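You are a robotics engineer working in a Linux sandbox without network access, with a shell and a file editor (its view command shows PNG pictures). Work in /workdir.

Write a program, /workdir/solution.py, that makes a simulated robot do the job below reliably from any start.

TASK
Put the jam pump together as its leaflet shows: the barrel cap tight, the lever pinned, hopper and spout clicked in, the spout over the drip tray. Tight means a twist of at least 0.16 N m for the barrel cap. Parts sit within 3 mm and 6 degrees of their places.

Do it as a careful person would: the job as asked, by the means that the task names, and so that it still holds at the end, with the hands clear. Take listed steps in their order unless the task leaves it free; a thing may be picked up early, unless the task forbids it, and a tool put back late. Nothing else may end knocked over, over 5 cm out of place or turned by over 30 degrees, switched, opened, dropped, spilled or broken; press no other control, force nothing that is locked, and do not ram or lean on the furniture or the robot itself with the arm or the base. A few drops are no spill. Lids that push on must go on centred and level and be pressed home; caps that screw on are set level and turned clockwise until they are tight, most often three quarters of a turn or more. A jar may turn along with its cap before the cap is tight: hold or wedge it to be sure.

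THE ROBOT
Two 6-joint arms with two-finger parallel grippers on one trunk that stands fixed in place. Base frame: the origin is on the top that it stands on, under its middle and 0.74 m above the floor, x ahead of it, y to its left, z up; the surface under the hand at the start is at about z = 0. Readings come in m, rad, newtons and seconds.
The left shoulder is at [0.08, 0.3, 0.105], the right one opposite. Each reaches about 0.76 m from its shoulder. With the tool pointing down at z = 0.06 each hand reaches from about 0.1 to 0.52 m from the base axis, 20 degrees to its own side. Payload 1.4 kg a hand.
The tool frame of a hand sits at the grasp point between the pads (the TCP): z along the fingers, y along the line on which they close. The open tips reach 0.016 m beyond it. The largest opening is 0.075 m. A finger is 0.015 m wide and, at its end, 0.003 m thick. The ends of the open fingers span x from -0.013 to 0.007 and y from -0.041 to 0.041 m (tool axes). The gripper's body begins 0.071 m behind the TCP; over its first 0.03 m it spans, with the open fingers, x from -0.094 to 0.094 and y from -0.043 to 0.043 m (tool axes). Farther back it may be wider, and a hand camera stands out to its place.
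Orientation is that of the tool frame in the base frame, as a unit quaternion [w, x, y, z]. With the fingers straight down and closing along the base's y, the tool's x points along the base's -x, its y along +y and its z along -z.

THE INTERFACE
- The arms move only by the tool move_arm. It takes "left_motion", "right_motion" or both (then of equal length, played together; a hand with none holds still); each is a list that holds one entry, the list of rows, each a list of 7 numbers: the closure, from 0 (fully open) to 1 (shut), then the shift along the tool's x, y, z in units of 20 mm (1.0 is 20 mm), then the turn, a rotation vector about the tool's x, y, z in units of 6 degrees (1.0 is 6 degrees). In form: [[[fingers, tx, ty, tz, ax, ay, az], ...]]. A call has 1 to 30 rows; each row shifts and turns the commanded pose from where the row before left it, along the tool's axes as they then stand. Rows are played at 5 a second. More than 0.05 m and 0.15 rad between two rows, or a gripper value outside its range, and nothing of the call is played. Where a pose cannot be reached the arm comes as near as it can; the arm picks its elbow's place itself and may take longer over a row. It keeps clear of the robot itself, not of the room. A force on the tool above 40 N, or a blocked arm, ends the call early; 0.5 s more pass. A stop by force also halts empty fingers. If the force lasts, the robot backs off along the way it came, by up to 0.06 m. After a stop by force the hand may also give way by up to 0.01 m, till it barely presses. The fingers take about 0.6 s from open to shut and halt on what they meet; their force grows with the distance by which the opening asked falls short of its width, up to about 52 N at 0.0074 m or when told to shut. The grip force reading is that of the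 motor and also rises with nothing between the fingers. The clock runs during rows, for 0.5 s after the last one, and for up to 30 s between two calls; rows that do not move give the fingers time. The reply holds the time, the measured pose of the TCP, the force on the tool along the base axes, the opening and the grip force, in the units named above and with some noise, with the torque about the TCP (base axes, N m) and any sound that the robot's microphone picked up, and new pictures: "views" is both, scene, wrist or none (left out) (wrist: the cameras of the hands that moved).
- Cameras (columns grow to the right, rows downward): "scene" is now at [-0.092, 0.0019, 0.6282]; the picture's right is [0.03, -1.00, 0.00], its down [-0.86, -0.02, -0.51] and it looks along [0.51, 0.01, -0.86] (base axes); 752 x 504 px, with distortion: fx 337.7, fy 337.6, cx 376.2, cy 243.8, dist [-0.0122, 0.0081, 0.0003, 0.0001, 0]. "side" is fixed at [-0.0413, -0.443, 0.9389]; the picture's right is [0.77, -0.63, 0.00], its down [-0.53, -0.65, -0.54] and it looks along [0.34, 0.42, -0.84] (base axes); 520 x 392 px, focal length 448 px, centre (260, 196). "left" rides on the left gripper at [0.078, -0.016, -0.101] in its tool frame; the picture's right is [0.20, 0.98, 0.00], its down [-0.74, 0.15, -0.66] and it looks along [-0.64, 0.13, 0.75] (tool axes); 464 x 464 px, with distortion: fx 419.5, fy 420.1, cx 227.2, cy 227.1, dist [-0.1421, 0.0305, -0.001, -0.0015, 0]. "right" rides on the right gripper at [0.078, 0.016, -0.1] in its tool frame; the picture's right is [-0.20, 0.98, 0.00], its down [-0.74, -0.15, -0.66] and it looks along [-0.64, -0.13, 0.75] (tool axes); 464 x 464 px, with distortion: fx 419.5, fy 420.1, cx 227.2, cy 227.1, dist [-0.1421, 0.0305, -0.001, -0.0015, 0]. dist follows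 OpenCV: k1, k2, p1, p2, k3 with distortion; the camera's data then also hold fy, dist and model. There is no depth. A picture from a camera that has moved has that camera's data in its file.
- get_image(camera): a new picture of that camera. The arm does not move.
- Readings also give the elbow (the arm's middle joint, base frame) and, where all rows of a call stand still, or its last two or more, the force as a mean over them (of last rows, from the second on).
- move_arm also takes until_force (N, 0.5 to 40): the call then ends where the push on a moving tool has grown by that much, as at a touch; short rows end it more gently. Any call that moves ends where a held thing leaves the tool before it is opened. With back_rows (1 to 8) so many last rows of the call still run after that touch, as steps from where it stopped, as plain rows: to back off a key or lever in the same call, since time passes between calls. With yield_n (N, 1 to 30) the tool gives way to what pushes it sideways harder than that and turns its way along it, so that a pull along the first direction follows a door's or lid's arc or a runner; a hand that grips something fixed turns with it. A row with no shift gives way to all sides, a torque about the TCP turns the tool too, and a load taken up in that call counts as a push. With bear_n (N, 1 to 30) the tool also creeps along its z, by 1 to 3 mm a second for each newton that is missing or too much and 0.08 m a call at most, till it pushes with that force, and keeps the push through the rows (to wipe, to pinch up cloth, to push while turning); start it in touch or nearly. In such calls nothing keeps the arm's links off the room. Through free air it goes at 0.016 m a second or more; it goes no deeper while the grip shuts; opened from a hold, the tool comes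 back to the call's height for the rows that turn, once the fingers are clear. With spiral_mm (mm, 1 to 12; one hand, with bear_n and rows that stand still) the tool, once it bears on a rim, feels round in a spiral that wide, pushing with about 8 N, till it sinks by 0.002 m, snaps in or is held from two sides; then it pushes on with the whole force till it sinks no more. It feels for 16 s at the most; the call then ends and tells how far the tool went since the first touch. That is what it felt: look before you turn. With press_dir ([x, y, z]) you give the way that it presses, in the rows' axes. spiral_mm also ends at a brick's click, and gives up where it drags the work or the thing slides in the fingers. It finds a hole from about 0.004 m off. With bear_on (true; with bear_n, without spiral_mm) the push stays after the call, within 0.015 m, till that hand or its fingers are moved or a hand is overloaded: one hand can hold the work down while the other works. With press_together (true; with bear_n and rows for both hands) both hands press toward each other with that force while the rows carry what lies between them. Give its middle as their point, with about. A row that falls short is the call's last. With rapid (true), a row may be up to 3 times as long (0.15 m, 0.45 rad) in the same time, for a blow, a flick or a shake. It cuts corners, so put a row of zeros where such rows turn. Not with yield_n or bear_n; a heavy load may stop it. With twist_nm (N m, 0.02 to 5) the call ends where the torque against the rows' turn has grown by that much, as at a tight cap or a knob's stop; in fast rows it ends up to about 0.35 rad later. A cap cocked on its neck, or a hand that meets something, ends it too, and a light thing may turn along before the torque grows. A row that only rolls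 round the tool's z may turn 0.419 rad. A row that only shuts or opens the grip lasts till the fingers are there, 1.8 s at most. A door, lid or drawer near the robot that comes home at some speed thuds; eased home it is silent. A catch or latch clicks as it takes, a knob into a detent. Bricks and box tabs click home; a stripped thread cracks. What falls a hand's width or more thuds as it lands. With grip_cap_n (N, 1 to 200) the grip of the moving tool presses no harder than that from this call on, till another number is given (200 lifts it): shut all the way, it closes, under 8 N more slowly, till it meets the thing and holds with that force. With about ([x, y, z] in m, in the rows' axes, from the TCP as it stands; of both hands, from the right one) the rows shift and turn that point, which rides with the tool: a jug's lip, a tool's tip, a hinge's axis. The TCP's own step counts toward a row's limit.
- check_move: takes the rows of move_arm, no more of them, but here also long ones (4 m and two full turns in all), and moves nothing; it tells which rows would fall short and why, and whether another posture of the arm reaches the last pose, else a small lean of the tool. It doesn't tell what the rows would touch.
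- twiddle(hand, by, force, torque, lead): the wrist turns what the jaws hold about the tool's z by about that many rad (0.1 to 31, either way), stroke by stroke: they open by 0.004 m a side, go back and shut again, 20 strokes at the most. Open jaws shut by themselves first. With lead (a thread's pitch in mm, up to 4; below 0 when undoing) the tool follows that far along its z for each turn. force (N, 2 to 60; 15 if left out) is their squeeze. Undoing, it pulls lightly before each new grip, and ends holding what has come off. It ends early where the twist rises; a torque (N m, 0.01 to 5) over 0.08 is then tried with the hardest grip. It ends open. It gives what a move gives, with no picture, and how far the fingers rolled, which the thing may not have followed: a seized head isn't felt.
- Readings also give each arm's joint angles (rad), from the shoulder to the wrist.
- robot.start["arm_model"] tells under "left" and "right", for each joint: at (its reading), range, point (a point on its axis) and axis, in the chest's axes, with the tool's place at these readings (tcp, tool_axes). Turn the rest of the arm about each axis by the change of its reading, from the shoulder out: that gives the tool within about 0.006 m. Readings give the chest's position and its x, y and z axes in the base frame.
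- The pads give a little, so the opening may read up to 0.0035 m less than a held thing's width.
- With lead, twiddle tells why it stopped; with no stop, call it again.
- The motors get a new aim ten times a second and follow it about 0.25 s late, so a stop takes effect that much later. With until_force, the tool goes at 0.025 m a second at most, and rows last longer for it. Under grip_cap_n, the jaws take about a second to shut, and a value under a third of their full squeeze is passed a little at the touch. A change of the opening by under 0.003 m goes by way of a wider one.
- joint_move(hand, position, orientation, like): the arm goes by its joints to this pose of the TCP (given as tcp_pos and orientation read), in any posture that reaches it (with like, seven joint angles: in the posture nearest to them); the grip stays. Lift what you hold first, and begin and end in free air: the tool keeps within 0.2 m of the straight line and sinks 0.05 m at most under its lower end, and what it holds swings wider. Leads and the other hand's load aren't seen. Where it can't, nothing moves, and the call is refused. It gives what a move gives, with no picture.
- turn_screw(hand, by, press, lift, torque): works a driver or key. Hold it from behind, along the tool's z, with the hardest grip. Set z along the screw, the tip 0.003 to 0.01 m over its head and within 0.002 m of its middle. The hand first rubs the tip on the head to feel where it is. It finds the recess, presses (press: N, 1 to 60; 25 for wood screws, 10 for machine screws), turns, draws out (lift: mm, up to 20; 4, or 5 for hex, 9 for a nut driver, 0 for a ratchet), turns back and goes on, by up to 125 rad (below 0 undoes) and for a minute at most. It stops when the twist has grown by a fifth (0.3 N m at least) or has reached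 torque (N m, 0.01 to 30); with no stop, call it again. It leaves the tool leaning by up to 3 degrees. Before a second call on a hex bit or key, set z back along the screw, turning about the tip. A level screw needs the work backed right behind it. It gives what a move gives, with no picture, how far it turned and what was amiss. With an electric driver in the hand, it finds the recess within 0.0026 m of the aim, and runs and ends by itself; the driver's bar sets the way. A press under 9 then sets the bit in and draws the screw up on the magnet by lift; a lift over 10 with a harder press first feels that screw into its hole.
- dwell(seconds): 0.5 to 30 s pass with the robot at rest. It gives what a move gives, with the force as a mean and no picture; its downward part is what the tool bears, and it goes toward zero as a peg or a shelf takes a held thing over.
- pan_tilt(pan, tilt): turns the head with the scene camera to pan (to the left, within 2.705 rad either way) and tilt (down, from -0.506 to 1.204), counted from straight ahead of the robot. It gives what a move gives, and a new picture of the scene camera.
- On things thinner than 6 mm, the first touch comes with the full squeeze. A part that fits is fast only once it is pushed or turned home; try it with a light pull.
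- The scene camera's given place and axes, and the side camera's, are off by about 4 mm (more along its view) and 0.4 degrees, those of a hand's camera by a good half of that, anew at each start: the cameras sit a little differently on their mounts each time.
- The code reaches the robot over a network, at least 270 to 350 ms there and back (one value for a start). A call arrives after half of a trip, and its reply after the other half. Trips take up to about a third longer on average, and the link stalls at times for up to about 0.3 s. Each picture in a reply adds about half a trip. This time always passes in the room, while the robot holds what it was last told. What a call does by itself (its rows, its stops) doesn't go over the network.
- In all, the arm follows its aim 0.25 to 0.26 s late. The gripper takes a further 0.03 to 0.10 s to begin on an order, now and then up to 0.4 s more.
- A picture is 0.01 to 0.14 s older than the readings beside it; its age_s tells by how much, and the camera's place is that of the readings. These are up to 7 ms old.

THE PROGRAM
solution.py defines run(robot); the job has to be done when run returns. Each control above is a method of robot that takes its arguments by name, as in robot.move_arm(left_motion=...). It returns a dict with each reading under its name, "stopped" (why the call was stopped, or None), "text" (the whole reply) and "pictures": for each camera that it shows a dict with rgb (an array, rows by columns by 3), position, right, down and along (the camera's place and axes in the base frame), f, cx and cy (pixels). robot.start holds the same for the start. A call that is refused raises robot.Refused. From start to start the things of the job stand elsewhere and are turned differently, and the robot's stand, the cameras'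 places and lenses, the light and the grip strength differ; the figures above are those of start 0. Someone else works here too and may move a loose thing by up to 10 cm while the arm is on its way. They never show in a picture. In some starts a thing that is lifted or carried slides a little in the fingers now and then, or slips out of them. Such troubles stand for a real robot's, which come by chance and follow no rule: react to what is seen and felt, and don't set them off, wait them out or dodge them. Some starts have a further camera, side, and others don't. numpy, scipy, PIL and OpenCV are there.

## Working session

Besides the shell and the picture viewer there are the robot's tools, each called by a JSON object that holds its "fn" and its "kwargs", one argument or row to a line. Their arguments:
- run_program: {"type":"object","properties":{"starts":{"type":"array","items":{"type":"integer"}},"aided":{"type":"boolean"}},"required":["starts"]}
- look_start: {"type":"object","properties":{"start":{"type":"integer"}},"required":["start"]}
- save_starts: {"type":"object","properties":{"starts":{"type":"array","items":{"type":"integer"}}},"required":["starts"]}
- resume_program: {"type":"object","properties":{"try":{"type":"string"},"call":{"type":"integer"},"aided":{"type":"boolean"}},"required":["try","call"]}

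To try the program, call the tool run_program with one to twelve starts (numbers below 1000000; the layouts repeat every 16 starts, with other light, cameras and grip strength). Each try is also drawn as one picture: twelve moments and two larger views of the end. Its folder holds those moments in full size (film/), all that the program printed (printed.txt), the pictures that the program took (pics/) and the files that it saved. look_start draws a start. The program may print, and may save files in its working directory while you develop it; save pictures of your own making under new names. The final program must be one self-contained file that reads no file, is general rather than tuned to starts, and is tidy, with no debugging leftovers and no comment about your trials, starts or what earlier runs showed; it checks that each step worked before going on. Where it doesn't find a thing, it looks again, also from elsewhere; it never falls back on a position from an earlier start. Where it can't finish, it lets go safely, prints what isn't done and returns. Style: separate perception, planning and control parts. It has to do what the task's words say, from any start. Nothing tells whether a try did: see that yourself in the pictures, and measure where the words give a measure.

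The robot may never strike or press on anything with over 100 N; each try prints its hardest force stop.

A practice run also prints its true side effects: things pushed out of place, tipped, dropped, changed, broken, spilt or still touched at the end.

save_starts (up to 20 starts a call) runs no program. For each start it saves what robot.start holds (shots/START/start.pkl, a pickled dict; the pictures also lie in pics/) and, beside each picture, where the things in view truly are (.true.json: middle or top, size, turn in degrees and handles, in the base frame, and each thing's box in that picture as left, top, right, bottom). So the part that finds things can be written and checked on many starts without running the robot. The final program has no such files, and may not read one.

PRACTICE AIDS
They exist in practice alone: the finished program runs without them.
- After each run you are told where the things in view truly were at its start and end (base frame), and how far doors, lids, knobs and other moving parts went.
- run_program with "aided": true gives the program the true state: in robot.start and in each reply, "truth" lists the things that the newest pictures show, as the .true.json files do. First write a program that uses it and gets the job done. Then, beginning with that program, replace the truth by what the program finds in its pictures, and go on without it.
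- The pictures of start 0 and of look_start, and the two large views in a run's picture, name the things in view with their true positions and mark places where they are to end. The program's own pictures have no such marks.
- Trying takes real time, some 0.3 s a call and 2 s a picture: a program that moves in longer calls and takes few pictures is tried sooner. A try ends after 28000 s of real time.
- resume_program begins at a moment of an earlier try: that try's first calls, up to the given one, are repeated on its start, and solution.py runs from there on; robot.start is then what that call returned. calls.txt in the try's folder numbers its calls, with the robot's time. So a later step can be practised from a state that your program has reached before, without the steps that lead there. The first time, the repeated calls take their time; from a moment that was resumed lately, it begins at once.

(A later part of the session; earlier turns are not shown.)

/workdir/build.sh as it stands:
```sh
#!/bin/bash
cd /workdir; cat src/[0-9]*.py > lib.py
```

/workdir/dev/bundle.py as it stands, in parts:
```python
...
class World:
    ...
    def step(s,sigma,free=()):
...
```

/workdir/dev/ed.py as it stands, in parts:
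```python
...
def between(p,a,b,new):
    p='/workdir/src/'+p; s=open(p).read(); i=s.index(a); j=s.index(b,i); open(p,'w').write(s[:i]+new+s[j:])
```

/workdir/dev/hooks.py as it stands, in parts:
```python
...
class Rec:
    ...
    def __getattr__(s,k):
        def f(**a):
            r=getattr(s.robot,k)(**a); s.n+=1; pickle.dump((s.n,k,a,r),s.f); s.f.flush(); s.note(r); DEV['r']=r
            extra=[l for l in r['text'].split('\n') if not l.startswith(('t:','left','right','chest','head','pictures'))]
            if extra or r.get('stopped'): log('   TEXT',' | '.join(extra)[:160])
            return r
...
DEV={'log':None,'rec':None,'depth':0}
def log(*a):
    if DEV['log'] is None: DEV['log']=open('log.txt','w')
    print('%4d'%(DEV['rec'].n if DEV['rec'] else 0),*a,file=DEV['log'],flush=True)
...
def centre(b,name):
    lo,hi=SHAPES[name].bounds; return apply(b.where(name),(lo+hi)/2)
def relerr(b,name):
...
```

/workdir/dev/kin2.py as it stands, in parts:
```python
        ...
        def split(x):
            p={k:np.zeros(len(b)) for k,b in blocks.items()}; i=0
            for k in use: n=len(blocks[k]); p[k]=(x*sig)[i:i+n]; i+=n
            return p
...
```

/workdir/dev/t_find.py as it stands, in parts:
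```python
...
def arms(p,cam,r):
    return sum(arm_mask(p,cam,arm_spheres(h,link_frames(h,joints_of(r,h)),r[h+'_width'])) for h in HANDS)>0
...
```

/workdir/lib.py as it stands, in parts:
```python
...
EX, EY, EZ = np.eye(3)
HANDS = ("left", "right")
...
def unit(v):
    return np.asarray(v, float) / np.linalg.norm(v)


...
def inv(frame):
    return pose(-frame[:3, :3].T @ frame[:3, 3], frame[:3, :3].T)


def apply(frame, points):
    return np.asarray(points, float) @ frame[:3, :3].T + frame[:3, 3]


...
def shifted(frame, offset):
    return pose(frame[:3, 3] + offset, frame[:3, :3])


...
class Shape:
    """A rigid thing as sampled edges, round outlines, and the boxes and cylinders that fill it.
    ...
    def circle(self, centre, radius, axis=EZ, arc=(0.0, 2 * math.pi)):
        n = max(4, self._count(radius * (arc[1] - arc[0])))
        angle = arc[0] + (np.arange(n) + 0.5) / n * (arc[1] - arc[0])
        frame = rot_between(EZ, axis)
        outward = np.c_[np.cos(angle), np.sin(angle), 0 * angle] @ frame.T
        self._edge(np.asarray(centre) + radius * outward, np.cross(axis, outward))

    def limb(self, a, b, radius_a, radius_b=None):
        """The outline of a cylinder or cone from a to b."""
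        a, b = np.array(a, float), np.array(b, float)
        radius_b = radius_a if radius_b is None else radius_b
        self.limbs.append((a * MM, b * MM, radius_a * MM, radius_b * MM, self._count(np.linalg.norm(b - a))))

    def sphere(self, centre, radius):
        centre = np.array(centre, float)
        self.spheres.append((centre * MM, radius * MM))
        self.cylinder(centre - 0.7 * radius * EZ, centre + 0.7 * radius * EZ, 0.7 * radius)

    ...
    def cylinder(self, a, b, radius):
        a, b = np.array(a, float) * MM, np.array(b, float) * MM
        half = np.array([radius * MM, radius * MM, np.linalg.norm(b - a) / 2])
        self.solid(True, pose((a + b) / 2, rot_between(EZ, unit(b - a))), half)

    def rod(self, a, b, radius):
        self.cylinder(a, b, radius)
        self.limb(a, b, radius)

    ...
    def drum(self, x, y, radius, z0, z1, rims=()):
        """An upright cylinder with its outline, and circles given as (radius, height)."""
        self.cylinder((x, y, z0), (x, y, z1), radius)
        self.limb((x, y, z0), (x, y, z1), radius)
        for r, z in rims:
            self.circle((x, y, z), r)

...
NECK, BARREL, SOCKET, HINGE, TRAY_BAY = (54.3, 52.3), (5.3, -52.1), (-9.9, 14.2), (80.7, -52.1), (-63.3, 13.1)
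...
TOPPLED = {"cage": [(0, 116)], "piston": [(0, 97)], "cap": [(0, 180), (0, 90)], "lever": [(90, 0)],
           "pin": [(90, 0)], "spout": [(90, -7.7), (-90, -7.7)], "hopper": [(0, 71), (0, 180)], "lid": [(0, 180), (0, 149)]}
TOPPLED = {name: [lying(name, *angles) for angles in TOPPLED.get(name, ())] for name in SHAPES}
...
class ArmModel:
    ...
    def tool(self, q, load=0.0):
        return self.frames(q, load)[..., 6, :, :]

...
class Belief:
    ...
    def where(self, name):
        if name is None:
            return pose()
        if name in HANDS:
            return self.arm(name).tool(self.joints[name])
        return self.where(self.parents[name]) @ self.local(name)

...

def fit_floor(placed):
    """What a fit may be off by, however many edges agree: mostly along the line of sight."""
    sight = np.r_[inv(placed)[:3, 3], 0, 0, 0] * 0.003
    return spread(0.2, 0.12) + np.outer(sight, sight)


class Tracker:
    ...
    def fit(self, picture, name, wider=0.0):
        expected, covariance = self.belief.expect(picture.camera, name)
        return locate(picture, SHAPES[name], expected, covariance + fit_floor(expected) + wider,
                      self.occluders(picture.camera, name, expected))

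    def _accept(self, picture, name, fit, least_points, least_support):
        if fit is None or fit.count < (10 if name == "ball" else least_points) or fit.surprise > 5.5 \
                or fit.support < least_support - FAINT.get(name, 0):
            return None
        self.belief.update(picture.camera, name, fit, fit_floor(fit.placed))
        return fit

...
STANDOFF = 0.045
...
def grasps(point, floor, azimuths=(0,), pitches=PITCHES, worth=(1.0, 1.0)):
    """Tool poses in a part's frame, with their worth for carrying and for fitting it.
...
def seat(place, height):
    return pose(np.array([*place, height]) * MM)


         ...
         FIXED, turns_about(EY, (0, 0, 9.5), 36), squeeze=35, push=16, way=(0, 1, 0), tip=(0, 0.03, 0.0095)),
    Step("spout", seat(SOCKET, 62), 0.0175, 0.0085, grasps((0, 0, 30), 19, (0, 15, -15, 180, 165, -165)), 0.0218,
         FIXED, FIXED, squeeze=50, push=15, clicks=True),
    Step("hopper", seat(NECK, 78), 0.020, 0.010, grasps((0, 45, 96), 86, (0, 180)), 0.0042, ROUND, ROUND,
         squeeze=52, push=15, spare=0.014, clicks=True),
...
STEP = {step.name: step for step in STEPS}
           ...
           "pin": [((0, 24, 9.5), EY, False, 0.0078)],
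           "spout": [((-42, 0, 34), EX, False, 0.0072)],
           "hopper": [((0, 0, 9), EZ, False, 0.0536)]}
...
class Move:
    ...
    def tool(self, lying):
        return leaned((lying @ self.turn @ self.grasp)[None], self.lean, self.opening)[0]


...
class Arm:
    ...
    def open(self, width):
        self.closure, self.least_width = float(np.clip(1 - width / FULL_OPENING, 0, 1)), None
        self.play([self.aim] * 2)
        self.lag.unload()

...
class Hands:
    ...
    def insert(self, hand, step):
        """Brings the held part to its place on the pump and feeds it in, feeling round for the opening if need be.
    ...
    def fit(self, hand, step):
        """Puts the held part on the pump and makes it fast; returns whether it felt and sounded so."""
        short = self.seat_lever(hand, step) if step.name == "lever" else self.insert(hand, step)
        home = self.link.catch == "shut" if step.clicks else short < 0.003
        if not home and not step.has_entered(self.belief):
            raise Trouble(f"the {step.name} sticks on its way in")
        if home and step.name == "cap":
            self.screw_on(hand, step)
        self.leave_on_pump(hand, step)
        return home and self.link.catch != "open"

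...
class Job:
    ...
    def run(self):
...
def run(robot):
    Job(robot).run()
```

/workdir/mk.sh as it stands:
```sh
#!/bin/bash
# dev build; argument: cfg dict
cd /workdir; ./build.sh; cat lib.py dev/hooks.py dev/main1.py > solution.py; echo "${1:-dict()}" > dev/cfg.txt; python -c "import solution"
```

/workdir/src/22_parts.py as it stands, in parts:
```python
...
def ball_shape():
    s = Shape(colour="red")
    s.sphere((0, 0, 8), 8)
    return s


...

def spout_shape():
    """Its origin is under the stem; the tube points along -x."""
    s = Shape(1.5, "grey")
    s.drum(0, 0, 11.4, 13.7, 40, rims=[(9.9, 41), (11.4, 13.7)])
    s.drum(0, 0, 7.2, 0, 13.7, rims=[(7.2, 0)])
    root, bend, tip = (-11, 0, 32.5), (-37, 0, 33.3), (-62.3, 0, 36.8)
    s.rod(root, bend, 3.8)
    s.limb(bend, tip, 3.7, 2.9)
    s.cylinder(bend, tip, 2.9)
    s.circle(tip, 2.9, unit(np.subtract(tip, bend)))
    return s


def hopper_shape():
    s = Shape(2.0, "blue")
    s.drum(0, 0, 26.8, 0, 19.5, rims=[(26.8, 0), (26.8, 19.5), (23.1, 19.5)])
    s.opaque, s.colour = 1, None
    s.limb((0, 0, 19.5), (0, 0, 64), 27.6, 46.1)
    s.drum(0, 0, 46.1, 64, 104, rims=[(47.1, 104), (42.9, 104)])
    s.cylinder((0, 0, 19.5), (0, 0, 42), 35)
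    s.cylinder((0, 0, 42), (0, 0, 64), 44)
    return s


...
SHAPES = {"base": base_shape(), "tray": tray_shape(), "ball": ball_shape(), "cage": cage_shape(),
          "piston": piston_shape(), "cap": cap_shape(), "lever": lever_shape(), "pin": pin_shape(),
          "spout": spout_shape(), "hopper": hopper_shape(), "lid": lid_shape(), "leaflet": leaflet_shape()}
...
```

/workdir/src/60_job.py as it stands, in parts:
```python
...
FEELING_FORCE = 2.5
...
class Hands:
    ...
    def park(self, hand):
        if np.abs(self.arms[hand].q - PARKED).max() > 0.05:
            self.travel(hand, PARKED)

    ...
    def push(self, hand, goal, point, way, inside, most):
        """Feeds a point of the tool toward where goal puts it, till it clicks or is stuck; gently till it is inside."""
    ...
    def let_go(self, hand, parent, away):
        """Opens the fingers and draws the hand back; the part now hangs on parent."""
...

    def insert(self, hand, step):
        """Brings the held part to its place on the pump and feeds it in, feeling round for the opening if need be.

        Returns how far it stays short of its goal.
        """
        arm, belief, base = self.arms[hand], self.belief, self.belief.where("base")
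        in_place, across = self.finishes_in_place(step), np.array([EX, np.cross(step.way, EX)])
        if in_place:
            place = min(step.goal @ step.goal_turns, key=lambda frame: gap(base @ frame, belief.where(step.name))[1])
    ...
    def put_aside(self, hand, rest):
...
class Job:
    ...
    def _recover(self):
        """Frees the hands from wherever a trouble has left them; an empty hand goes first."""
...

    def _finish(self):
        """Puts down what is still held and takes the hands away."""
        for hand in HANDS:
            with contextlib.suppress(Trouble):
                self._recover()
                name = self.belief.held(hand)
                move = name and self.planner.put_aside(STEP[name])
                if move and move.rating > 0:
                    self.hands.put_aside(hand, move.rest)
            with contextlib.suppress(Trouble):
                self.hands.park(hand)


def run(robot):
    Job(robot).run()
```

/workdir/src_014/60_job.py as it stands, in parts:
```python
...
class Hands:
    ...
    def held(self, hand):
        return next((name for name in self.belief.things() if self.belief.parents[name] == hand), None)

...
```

```bash
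cd /workdir && python - <<'E'
from dev.ed import *
between('22_parts.py','def spout_shape','def hopper_shape','''def spout_shape():
    """Its origin is under the stem; the tube points along -x."""
    s = Shape(1.5, "grey")
    s.drum(0, 0, 11.1, 13.5, 38.8, rims=[(9.65, 39.6), (11.1, 13.5)])
    s.drum(0, 0, 7.05, 0, 13.5, rims=[(7.05, 1.5)])
    root, bend, tip = (-11, 0, 30.5), (-35, 0, 31.2), (-59.7, 0, 35)
    s.rod(root, bend, 3.7)
    s.limb(bend, tip, 3.55, 2.75)
    s.cylinder(bend, tip, 2.75)
    s.circle(tip, 2.75, unit(np.subtract(tip, bend)))
    return s


''')
sub('22_parts.py','s.sphere((0, 0, 8), 8)','s.sphere((0, 0, 8), 7.8)')
sub('dev/hooks.py',"    lo,hi=SHAPES[name].bounds; return apply(b.where(name),(lo+hi)/2)","    lo,hi=SHAPES[name].bounds; return apply(b.where(name),(-.0255,0,.0205) if name=='spout' else (lo+hi)/2)")
E
grep -n "STEP spout" runs/018_start35/log.txt; awk '/STEP spout/{f=1} f' runs/018_start35/log.txt | sed -n 1,125p | cut -c1-200
```

```text
563: 459 STEP spout
 459 STEP spout
 460    misses lid False sup 0.87 n 342 sur 0.6
 460    misses hopper False sup 0.71 n 589 sur 1.9
 460    misses spout False sup 0.74 n 114 sur 1.4
 460   MOVE spout 0.48 left ('69/-20', array([ 2.3,  0.6, 36.4])) (array([354.6, 129.1]), 53)  0.3s
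 461     route right 1 0.0s
 462     route left 1 0.0s
 464      fit l spout OK  sup 0.62 n 163 sur 0.8 d [-0.8  1.6 -0.3] [ 0.1 -0.   1.1] vs truth [-1.4 -1.4 -1. ]
 465     settle 1 calls [-1.6  1.   0.5] 0.43 deg sag [ 1.  1.  1.  0. -3.  2.] play [0. 2. 2. 3. 1. 1.]
 466      fit l spout OK  sup 0.62 n 171 sur 0.7 d [-0.1 -0.  -0.2] [ 0.1 -0.1  0.1] vs truth [-1.4 -1.6 -1. ]
 468     settle 2 calls [-0.  -0.2  0.4] 0.19 deg sag [ 2.  1.  0. -2. -4.  2.] play [1. 2. 2. 3. 1. 1.]
 469     shut w 20.7 F 49.6 True
 471      fit l spout OK  sup 0.71 n 112 sur 2.5 d [ 4.6  0.6 -7. ] [-0.2 -6.1 -2.5] vs truth [  0.1   1.9 -10.1]
 471     route left 1 0.0s
 473      fit l spout OK  sup 0.76 n 113 sur 1.3 d [-0.5 -0.7  0.2] [-0.9  0.4 -0.1] vs truth [ -0.    1.8 -10.9]
 473      fit l base OK  sup 0.82 n 445 sur 2.0 d [-2.1 -0.5 -0.8] [ 0.   0.2 -0.1] vs truth [-1.8  0.5  0.1]
 473      fit l ball BAD None vs truth [0.5 0.1 0.3]
 473      fit l piston BAD None vs truth [ 1.1 -0.5 -0.9]
 473      fit l cap OK  sup 0.87 n 82 sur 2.2 d [-0.5  0.6  0. ] [-0.3  0.1 -0.1] vs truth [ 1.7 -0.9 -0.1]
 476     settle 3 calls [ 0.   0.4 -0.4] 0.20 deg sag [ 1. -1. -0. -1. -5. -1.] play [1. 2. 2. 2. 1. 1.]
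 477      fit l spout OK  sup 0.75 n 112 sur 0.9 d [-0.4 -0.3 -0. ] [-0.4  0.4  0. ] vs truth [ 1.1  2.2 -9.6]
 477      fit l base OK  sup 0.79 n 273 sur 1.5 d [-0.5  0.6  0. ] [0.1 0.2 0.2] vs truth [-1.8  0.5  0.1]
 477      fit l ball BAD None vs truth [0.5 0.1 0.3]
 477      fit l piston BAD None vs truth [ 1.  -0.5 -0.9]
 479     settle 2 calls [-0.   0.  -0.9] 0.50 deg sag [ 1. -1. -1. -1. -5.  1.] play [1. 2. 2. 2. 1. 0.]
 479    push spout 67/-25/3 in hand [-16.2  -1.4  40.4] [-24.4 153.2  -1.3] vs truth [  0.8   2.3 -10.3]
 480     bear F0.0 at [-10.2  14.5  75.2] off [-0.3  0.3 -0.4] rot [-0.1  0.1 -0.1] Fread [-1.1 -0.3 -1.2] w 20.7 Tz 0.02
 481     bear F0.0 at [-10.7  14.4  71.7] off [-0.8  0.3 -0.4] rot [ 0.1 -0.1 -0.2] Fread [ 0.8 -0.7  0.6] w 20.7 Tz 0.03
 482     bear F0.0 at [-11.6  14.5  68.1] off [-1.7  0.3 -0.6] rot [0.1 0.3 0.1] Fread [-2.2  0.5 -0.1] w 20.7 Tz 0.01
 483     bear F0.0 at [-10.2  14.   67. ] off [-0.3 -0.2  1.9] rot [-0.  -0.2 -0. ] Fread [0.1 1.1 1.5] w 20.7 Tz 0.00
 484     bear F0.0 at [-9.9 14.2 66.8] off [-0.  -0.   2.8] rot [-0.1 -0.2  0.1] Fread [-0.6  0.6  0.4] w 20.7 Tz -0.03
 485     bear F2.5 at [-9.1 16.8 59.7] off [ 0.8  2.7 -4. ] rot [ 1.1 -0.3 -0.3] Fread [ 1.1 -1.8  0.7] w 20.7 Tz -0.04
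 486     bear F2.5 at [-8.7 16.  56.5] off [ 1.2  1.8 -0.3] rot [ 0.3 -0.3 -0.3] Fread [-0.2 -0.8  2.4] w 20.7 Tz -0.03
 487     bear F2.5 at [-9.  15.3 56. ] off [0.9 1.2 2.6] rot [ 0.2 -0.4 -0.2] Fread [1.2 2.  3.7] w 20.7 Tz 0.01
 489      fit l spout OK  sup 0.79 n 104 sur 0.2 d [ 0. -0.  0.] [ 0. -0.  0.] vs truth [  0.1   1.3 -10.2]
 489    inserted spout short -6.2 [0.062, 0.11]
 493    misses lid False sup 0.88 n 158 sur 0.6
 493    misses hopper False sup 0.73 n 418 sur 2.1
 493   MOVE spout 0.70 left ('38/21/-9', array([-2.3,  0.6, 36.4])) False  0.2s
 494     route left 2 0.1s
 497      fit l spout OK  sup 0.75 n 116 sur 1.9 d [ 1.5 -2.1  1.5] [-0.1  0.9  1.8] vs truth [ 3.8  1.8 -6.8]
 497      fit l base OK  sup 0.67 n 315 sur 1.1 d [-0.7 -0.2 -0.2] [ 0.1  0.  -0.2] vs truth [-1.8  0.5  0.1]
 497      fit l ball BAD None vs truth [0.5 0.1 0.3]
 497      fit l cage OK  sup 0.84 n 52 sur 0.9 d [ 0.1 -0.  -0.3] [ 0.2  0.3 -0. ] vs truth [ 1.4  0.5 -1.2]
 497      fit l piston BAD None vs truth [ 1.  -0.5 -0.9]
 497      fit l lid OK  sup 0.78 n 238 sur 1.7 d [-0.1 -0.1 -1.1] [-0.1  0.   0. ] vs truth [ 0.6 -0.8 -0.8]
 499     settle 2 calls [ 0.9 -0.5  0.7] 0.32 deg sag [ 1.  2. -2. -1.  0.  2.] play [1. 2. 2. 2. 1. 1.]
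 500      fit l spout OK  sup 0.77 n 137 sur 2.1 d [0.5 0.7 1.1] [ 0.3 -0.5  0.3] vs truth [ 4.   1.9 -5.8]
 500      fit l ball BAD None vs truth [0.5 0.1 0.3]
 500      fit l cage OK  sup 0.82 n 53 sur 0.5 d [ 0.2  0.1 -0.1] [-0.   0.1 -0. ] vs truth [ 1.4  0.6 -1.1]
 500      fit l piston BAD None vs truth [ 1.1 -0.5 -0.8]
 500      fit l lid OK  sup 0.76 n 239 sur 0.5 d [-0.   0.2 -0.3] [0. 0. 0.] vs truth [ 0.6 -0.8 -0.8]
 501     settle 1 calls [ 0.3  0.3 -0.4] 0.26 deg sag [ 1.  1. -1. -1.  1.  2.] play [1. 2. 2. 2. 1. 1.]
 502     shut w 21.0 F 47.6 True
 504      fit l spout OK  sup 0.74 n 139 sur 2.0 d [0.6 0.9 1.3] [ 0.7 -1.8 -0.4] vs truth [ 4.7  2.6 -4.5]
 504     route left 1 0.0s
 506      fit l spout OK  sup 0.76 n 137 sur 0.9 d [ 0.2  0.1 -0.1] [-0.2 -0.1  0. ] vs truth [ 5.5 -0.4 -5. ]
 506      fit l base OK  sup 0.74 n 465 sur 0.9 d [ 0.5 -0.2 -0.1] [-0.1 -0.1  0.1] vs truth [-2.   0.7  0.1]
 506      fit l ball BAD None vs truth [0.5 0.1 0.3]
 506      fit l piston BAD sup 0.88 n 26 sur 0.8 d [-0.2  0.3  0.1] [-0. -0.  0.] vs truth [ 1.1 -0.5 -0.8]
 506      fit l lever OK  sup 0.70 n 132 sur 1.2 d [-0.8  0.5  0.2] [-0.  -0.1 -0.1] vs truth [ 3.5 -0.1 -0.3]
 510     settle 4 calls [ 0.3 -0.2 -0.2] 0.16 deg sag [ 3.  0. -1. -3.  1.  1.] play [1. 2. 2. 2. 1. 0.]
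 511      fit l spout OK  sup 0.76 n 137 sur 1.2 d [ 0.4 -0.1 -0.2] [-0.3 -0.2 -0.1] vs truth [ 5.8 -1.4 -5.6]
 511      fit l base OK  sup 0.72 n 424 sur 0.8 d [-0.4 -0.5 -0.1] [-0.1  0.  -0. ] vs truth [-2.   0.6  0.1]
 511      fit l ball BAD None vs truth [0.5 0.1 0.3]
 511      fit l piston BAD sup 0.67 n 29 sur 0.5 d [-0.2  0.3  0.1] [ 0.1 -0.   0. ] vs truth [ 1.  -0.5 -0.8]
 516     settle 5 calls [-0.7  0.1  0.2] 0.21 deg sag [ 2.  1. -4. -3.  1.  3.] play [1. 2. 1. 1. 1. 1.]
 516    push spout -15/18 in hand [ 9.8  0.9 35.8] [ -20.5 -161.1    4.2] vs truth [ 6.  -0.8 -6.1]
 517     bear F0.0 at [-8.4 13.1 78.5] off [ 1.5 -1.1  1.8] rot [-0.2 -0.2 -0.1] Fread [-1.   0.2 -0.8] w 20.7 Tz -0.01
 518     bear F0.0 at [-8.5 13.4 78.5] off [ 1.4 -0.8  3. ] rot [-0.2 -0.1 -0. ] Fread [-0.1  0.2 -0.7] w 20.7 Tz 0.01
 519     bear F2.5 at [-11.5  15.6  72.3] off [-1.6  1.4 -3.2] rot [ 0.5  0.9 -0. ] Fread [ 0.9 -0.5  0.7] w 20.7 Tz 0.03
 520     bear F2.5 at [-12.6  15.2  70.1] off [-2.7  1.   0.9] rot [ 0.5  0.9 -0.1] Fread [-0.2 -0.4  4.5] w 20.7 Tz 0.01
 521     bear F2.5 at [-12.2  15.5  70.1] off [-2.3  1.3  2.9] rot [0.6 0.9 0. ] Fread [ 0.1 -0.2  4.9] w 20.7 Tz -0.03
 522     bear F5.0 at [-12.6  14.2  70.1] off [-2.7 -0.   3. ] rot [ 0.1  0.2 -0.2] Fread [-2.1  1.8  4.4] w 20.7 Tz -0.03
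 523     bear F7.5 at [-12.2  14.3  70.2] off [-2.3  0.1  3.1] rot [0.1 0.4 0.1] Fread [-0.6  1.7  8.2] w 20.7 Tz -0.03
 524     bear F10.5 at [-11.5  14.3  70.7] off [-1.6  0.1  3.5] rot [ 0.1  0.3 -0.1] Fread [-0.8  0.3 13.1] w 20.7 Tz 0.03
 528      fit l spout OK  sup 0.77 n 126 sur 1.3 d [-0.1 -0.  -0.2] [-0.2  0.2 -0.2] vs truth [ 5.2 -1.  -5.3]
 530      fit l spout OK  sup 0.77 n 137 sur 1.0 d [ 0.3 -0.1 -0.1] [-0.3 -0.1 -0.1] vs truth [ 5.6 -0.9 -5.2]
 530      fit l base OK  sup 0.72 n 418 sur 0.9 d [-0.5 -0.6  0.1] [-0.1 -0.  -0.1] vs truth [-2.   0.6  0.1]
 530      fit l ball BAD None vs truth [0.5 0.1 0.3]
 530      fit l piston BAD sup 0.70 n 28 sur 0.4 d [-0.1  0.2  0.1] [ 0.1 -0.   0. ] vs truth [ 1.  -0.5 -0.8]
 532     settle 2 calls [ 0.1 -0.4  0.2] 0.04 deg sag [ 1. -1. -1. -2.  2.  2.] play [1. 2. 2. 2. 1. 1.]
 533      fit l spout OK  sup 0.76 n 136 sur 0.6 d [ 0.1 -0.1 -0. ] [-0.2 -0.1 -0. ] vs truth [ 5.9 -1.4 -5.5]
 533      fit l base OK  sup 0.73 n 422 sur 0.5 d [-0.1 -0.3  0.1] [-0. -0. -0.] vs truth [-2.   0.6  0.1]
 533      fit l ball BAD None vs truth [0.5 0.1 0.3]
 533      fit l piston BAD sup 0.69 n 29 sur 0.5 d [-0.2  0.1  0.1] [ 0. -0.  0.] vs truth [ 1.  -0.5 -0.8]
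 533     settle 0 calls [ 0.3 -0.2  0.2] 0.09 deg sag [ 1. -1. -1. -2.  2.  2.] play [1. 2. 2. 2. 1. 1.]
 533    push spout -14/18 in hand [ 9.7  0.7 35.9] [ -20.3 -161.2    3.4] vs truth [ 5.9 -1.2 -5.5]
 534     bear F0.0 at [-11.4  14.4  74.3] off [-1.5  0.2  0. ] rot [-0.   0.2  0. ] Fread [-1.4  1.1 -2. ] w 20.7 Tz -0.01
 535     bear F0.0 at [-9.  14.8 71.5] off [0.9 0.6 0.2] rot [-0.1 -0.   0.2] Fread [ 2.1 -2.1  0.4] w 20.7 Tz 0.01
 536     bear F0.0 at [-10.1  14.5  69.7] off [-0.2  0.3  1.2] rot [-0.1  0.1  0.1] Fread [ 0.8 -0.7  1.7] w 20.7 Tz 0.03
 537     bear F0.0 at [-10.1  14.5  69.5] off [-0.2  0.3  2.7] rot [-0.1  0.1  0.1] Fread [ 2.  -0.6  5.3] w 20.7 Tz 0.02
 538     bear F2.5 at [-10.3  13.8  69.9] off [-0.4 -0.4  3.4] rot [ 0.  -0.   0.1] Fread [ 0.5 -0.2  7. ] w 20.7 Tz 0.02
 539     bear F5.0 at [-9.9 13.6 70. ] off [-0.  -0.6  3.2] rot [-0.3 -0.2  0.1] Fread [-1.4  0.3  6.3] w 20.7 Tz -0.02
 540     bear F7.5 at [-9.6 13.4 70.3] off [ 0.3 -0.8  3.2] rot [-0.4 -0.4  0.1] Fread [ 0.5 -0.3 11.5] w 20.7 Tz 0.01
 541     bear F10.5 at [-9.2 13.6 70.3] off [ 0.7 -0.6  3. ] rot [-0.3 -0.4  0.1] Fread [-1.  -0.8 13. ] w 20.7 Tz 0.00
 542     bear F14.7 at [-8.9 13.1 70.7] off [ 1.  -1.1  3.4] rot [-0.5 -0.6 -0. ] Fread [-0.4 -1.  18.5] w 20.7 Tz 0.01
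 545      fit l spout OK  sup 0.74 n 124 sur 1.0 d [-0.2 -0.  -0.1] [-0.1  0.3 -0.1] vs truth [ 6.5 -0.3 -5.8]
 545    inserted spout short 8.0 [0.075, 0.117]
 549      fit l base OK  sup 0.74 n 463 sur 1.2 d [ 0.6  0.7 -0.5] [-0.  -0.   0.1] vs truth [-2.   0.6  0.1]
 549      fit l spout BAD sup 0.28 n 128 sur 4.0 d [-5.5 -0.4 -1.8] [-2.  -5.  -2.6] vs truth [233.6 -24.1  81.9]
 549     route left 1 0.0s
 551      fit l base OK  sup 0.81 n 539 sur 1.5 d [0.5 0.2 0.4] [-0.   0.1  0.1] vs truth [-2.1  0.7  0.1]
 551      fit l piston BAD sup 0.81 n 9 sur 0.9 d [ 0.   0.5 -0. ] [ 0.1 -0.   0. ] vs truth [ 1.  -0.5 -0.8]
 551      fit l lever OK  sup 0.88 n 123 sur 2.1 d [-0.1  0.2 -0.4] [-0.7  0.   0.2] vs truth [ 3.3 -0.  -0.3]
 551      fit l spout BAD sup 0.38 n 137 sur 2.2 d [-1.7 -2.7 -0.2] [ 1.3 -0.3  2.9] vs truth [233.6 -24.1  82. ]
 551      fit l spout BAD sup 0.37 n 138 sur 2.0 d [-2.2 -2.4 -0.6] [1.6 0.6 3.1] vs truth [233.6 -24.1  82. ]
 551     route left 1 0.0s
 554      fit l base OK  sup 0.76 n 923 sur 1.2 d [-0.2  0.6 -0.7] [ 0.2  0.1 -0.1] vs truth [-2.   0.7  0.1]
 554      fit l ball BAD None vs truth [0.5 0.1 0.3]
 554      fit l piston BAD sup 0.88 n 25 sur 0.4 d [0.  0.1 0. ] [-0.1  0.   0. ] vs truth [ 1.  -0.6 -0.8]
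 554      fit l lever OK  sup 0.77 n 173 sur 1.1 d [-0.3  0.2  0.2] [-0.3 -0.1 -0.1] vs truth [ 3.3  0.  -0.4]
 554      fit l pin OK  sup 0.79 n 83 sur 2.4 d [ 0.2  1.8 -1.2] [0.2 0.4 0.7] vs truth [ 2.6 -1.1 -0.2]
 554      fit l spout BAD sup 0.43 n 166 sur 3.4 d [-2.   5.7 -1.3] [ 3.  -0.1  4.2] vs truth [233.6 -24.1  82. ]
 554      fit l spout OK  sup 0.52 n 127 sur 4.8 d [-2.3  6.9 -5.1] [-8.4 -4.7 -0.6] vs truth [229.8 -14.1  74.8]
 554     route left 1 0.0s
 557      fit l base OK  sup 0.80 n 791 sur 1.4 d [1.2 0.9 0.3] [ 0.  -0.1  0.1] vs truth [-2.   0.7  0.1]
 557      fit l piston BAD sup 0.80 n 9 sur 0.2 d [-0.  0.  0.] [ 0.   0.1 -0. ] vs truth [ 1.  -0.5 -0.8]
 557      fit l lever OK  sup 0.83 n 247 sur 0.8 d [ 0.2  0.2 -0.2] [-0.2 -0.   0. ] vs truth [ 3.2 -0.  -0.3]
 557      fit l pin OK  sup 0.70 n 98 sur 1.7 d [ 0.  -0.8 -0. ] [ 0.1 -0.7  0.1] vs truth [ 2.6 -1.7 -0.3]
 557      fit l spout BAD sup 0.20 n 157 sur 1.5 d [ 0.6 -0.4 -1.3] [ 0.2 -0.4  0.9] vs truth [229.8 -14.2  74.8]
 557      fit l hopper OK  sup 0.70 n 340 sur 2.8 d [ 1.3 -0.6 -0.7] [ 0.   0.  -0.1] vs truth [ 1.4  1.6 -0.1]
 557      fit l spout BAD sup 0.20 n 157 sur 1.1 d [ 0.4 -0.4 -0.4] [ 0.9 -0.4  1.3] vs truth [229.8 -14.2  74.8]
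 557   INSPECT spout False [ 3.2  7.9 10. ] TRUE off [-232.8   24.9  -74. ] tilt 90 yaw -51
 557 TROUBLE the spout is not home
```

```bash
cd /workdir && python - <<'E'
from dev.ed import *
sub('34_tracking.py','''def fit_floor(placed):
    """What a fit may be off by, however many edges agree: mostly along the line of sight."""
    sight = np.r_[inv(placed)[:3, 3], 0, 0, 0] * 0.003
''','''def fit_floor(name, placed):
    """What a fit may be off by, however many edges agree: mostly along the line of sight."""
    sight = np.r_[inv(placed)[:3, 3], 0, 0, 0] * (0.003 if name == "base" else 0.008)
''')
sub('34_tracking.py','covariance + fit_floor(expected) + wider','covariance + fit_floor(name, expected) + wider')
sub('34_tracking.py','fit_floor(fit.placed))','fit_floor(name, fit.placed))')
sub('42_steps.py','0.0175, 0.0085, grasps((0, 0, 30)','0.0175, 0.0063, grasps((0, 0, 30)')
sub('42_steps.py','seat(NECK, 78), 0.020, 0.010,','seat(NECK, 78), 0.020, 0.009,')
sub('42_steps.py','"spout": [((-42, 0, 34), EX, False, 0.0072)]','"spout": [((-40, 0, 32), EX, False, 0.0069)]')
sub('60_job.py','if step.clicks else short < 0.003','if step.clicks else short < 0.004')
sub('dev/hooks.py',"            r=getattr(s.robot,k)(**a); s.n+=1;","            if s.n>DEV.get('most',1150): log('GUARD'); raise Halt\n            r=getattr(s.robot,k)(**a); s.n+=1;")
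E
grep -n "fit_floor" -r src dev | grep -v "^src/34"; python - <<'E'
import sys; sys.path.insert(0,'/workdir')
import subprocess; subprocess.run('/workdir/build.sh')
from lib import *
for F in TOPPLED['spout']:
    S=SHAPES['spout']; print([round(apply(F,c)[:,2].min()*1000,1) for _,c in S.patches])
E
grep -h "TEXT\|TROUBLE\|LOSE" runs/018_*/log.txt | cut -c1-170 | grep -v "no free way" | awk '{$1=""; print}' | sort | uniq -c | sort -rn | head -30; ls -la runs/018_start35 | head -30; df -h /workdir | tail -1; du -sh runs
```

```text
[np.float64(0.0), np.float64(4.0), np.float64(2.6), np.float64(0.3)]
[np.float64(0.0), np.float64(4.0), np.float64(2.6), np.float64(0.3)]
      8  TROUBLE the cap does not go in
      4  TROUBLE there is no way to move the spout
      3  TROUBLE the spout is not where it was
      2  LOSE spout {'name': 'filling spout', 'centre': [0.343, 0.128, 0.104], 'size': [0.022, 0.073, 0.041], 'yaw': -41.0, 'tilt': 45, 'foot_top_z': [0.062, 0.145]}
      1  TROUBLE the spout is not home
      1  TROUBLE the piston is not home
      1  TROUBLE the lever is not where it was
      1  TROUBLE the cap is not where it was
      1  LOSE spout {'name': 'filling spout', 'centre': [0.096, 0.14, 0.008], 'size': [0.022, 0.073, 0.041], 'yaw': -138.0, 'tilt': 90, 'foot_top_z': [-0.008, 0.023]}
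      1  LOSE lever {'name': 'pump lever', 'centre': [0.447, -0.206, 0.009], 'size': [0.018, 0.163, 0.018], 'yaw': -138.0, 'tilt': 0, 'foot_top_z': [0.0, 0.018]}
      1  LOSE cap {'name': 'barrel cap', 'centre': [0.378, -0.116, 0.009], 'size': [0.05, 0.05, 0.018], 'yaw': 6.0, 'tilt': 0, 'foot_top_z': [0.0, 0.018]}
total 164772
drwxr-xr-x  4 agent agent      4096 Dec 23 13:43 .
drwxr-xr-x 40 agent agent      4096 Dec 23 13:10 ..
-rw-r--r--  1 agent agent     14577 Jan  1  1970 calls.txt
-rw-r--r--  1 agent agent    655384 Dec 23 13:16 ck_ball.pkl
-rw-r--r--  1 agent agent    655383 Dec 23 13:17 ck_cage.pkl
-rw-r--r--  1 agent agent    655381 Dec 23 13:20 ck_cap.pkl
-rw-r--r--  1 agent agent    655381 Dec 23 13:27 ck_lever.pkl
-rw-r--r--  1 agent agent    655384 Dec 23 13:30 ck_pin.pkl
-rw-r--r--  1 agent agent    655382 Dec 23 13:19 ck_piston.pkl
-rw-r--r--  1 agent agent    655383 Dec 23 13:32 ck_spout.pkl
-rw-r--r--  1 agent agent    655385 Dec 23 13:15 ck_tray.pkl
drwxr-xr-x  2 agent agent      4096 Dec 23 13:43 film
-rw-r--r--  1 agent agent   1473683 Jan  1  1970 film.png
-rw-r--r--  1 agent agent    135584 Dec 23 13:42 fits.pkl
-rw-r--r--  1 agent agent     73071 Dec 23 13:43 log.txt
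drwxr-xr-x  2 agent agent     12288 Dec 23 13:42 pics
-rw-r--r--  1 agent agent       492 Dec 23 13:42 printed.txt
-rw-r--r--  1 agent agent 128718931 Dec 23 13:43 rec.pkl
-rw-r--r--  1 agent agent   1187534 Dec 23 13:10 scan_008.pkl
-rw-r--r--  1 agent agent   1188814 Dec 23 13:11 scan_009.pkl
-rw-r--r--  1 agent agent   1188814 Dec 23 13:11 scan_010.pkl
-rw-r--r--  1 agent agent    677176 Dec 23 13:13 scan_042.pkl
-rw-r--r--  1 agent agent    677535 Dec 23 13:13 scan_044.pkl
-rw-r--r--  1 agent agent    677535 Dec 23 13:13 scan_047.pkl
-rw-r--r--  1 agent agent    677573 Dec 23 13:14 scan_050.pkl
-rw-r--r--  1 agent agent    677535 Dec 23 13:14 scan_053.pkl
-rw-r--r--  1 agent agent    677536 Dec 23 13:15 scan_057.pkl
-rw-r--r--  1 agent agent   1189211 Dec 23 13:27 scan_352.pkl
-rw-r--r--  1 agent agent   1189211 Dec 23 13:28 scan_353.pkl
/dev/vda        252G  3.4G   78G   5% /
1.8G	runs
```

```bash
cd /workdir && python - <<'E'
from dev.ed import *
between('60_job.py','    def _finish(self):','def run(robot)','''    def _finish(self):
        """Puts down what is still held and takes the hands away."""
        for hand, last_try in itertools.product(HANDS, (False, True)):
            with contextlib.suppress(Trouble):
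                self._recover()
                name = self.belief.held(hand)
                move = name and self.planner.put_aside(STEP[name])
                if move and move.rating > 0 and not last_try:
                    self.hands.put_aside(hand, move.rest)
                elif move:
                    self.hands.lower(hand)
                self.hands.park(hand)


''')
sub('60_job.py','''    def insert(self, hand, step):''','''    def lower(self, hand):
        """Sets the held part down on whatever lies under it."""
        arm = self.arms[hand]
        with contextlib.suppress(Trouble):
            self.push(hand, shifted(arm.tool, -arm.tool[2, 3] * EZ), np.zeros(3), -EZ, 1.0, FEELING_FORCE)
        self.let_go(hand, None, STANDOFF * EZ)

    def insert(self, hand, step):''')
E
cat > dev/sum.py <<'E'
"usage: sum.py prefix -> compact story of each try"
import sys,glob,re
for f in sorted(glob.glob('/workdir/runs/%s*/log.txt'%sys.argv[1])):
    print('==',f.split('/')[-2]); out=[]; pushes=0
    for l in open(f):
        w=l.split()
        if len(w)<2: continue
        n,k=w[0],w[1]
        if k=='STEP': out.append('\n %s %s:'%(n,w[2]))
        elif k=='MOVE': out.append('%s%s%s%s'%(w[3],w[4][0],'' if 'STEP' in l or w[2] in out[[i for i,o in enumerate(out) if o.startswith('\n')][-1]] else '('+w[2]+')','/pinch' if 'PINCH' in l else '/meet' if 'MEET' in l else '' if 'False' in l else '/rest'))
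        elif k=='push': out.append('.')
        elif k=='TROUBLE': out.append('[%s %s]'%(n,' '.join(w[2:])[:70]))
        elif k=='LOSE': out.append('<%s lose %s %s>'%(n,w[2],' '.join(re.findall(r"'(?:centre|tilt)': (\[.*?\]|\d+)",l))))
        elif k=='INSPECT': out.append(w[3]+' '+re.sub(r'\s+',' ',l.split(w[3],1)[1]).replace('TRUE off','T').strip())
        elif k=='TEXT' and 'snap' not in l: out.append('{%s %s}'%(n,' '.join(w[2:])[:50]))
        elif k=='sight' and w[4]=='YES' and 'err' in l and (int(w[7])>15): out.append('FALSE '+' '.join(w[:8]))
        elif k in('END','GUARD','Traceback'): out.append('\n %s %s %s'%(n,k,l.split('END')[-1].split(']')[0][:80] if k=='END' else ''))
    print(' '.join(out))
E
./mk.sh
```

```text
(no output)
```

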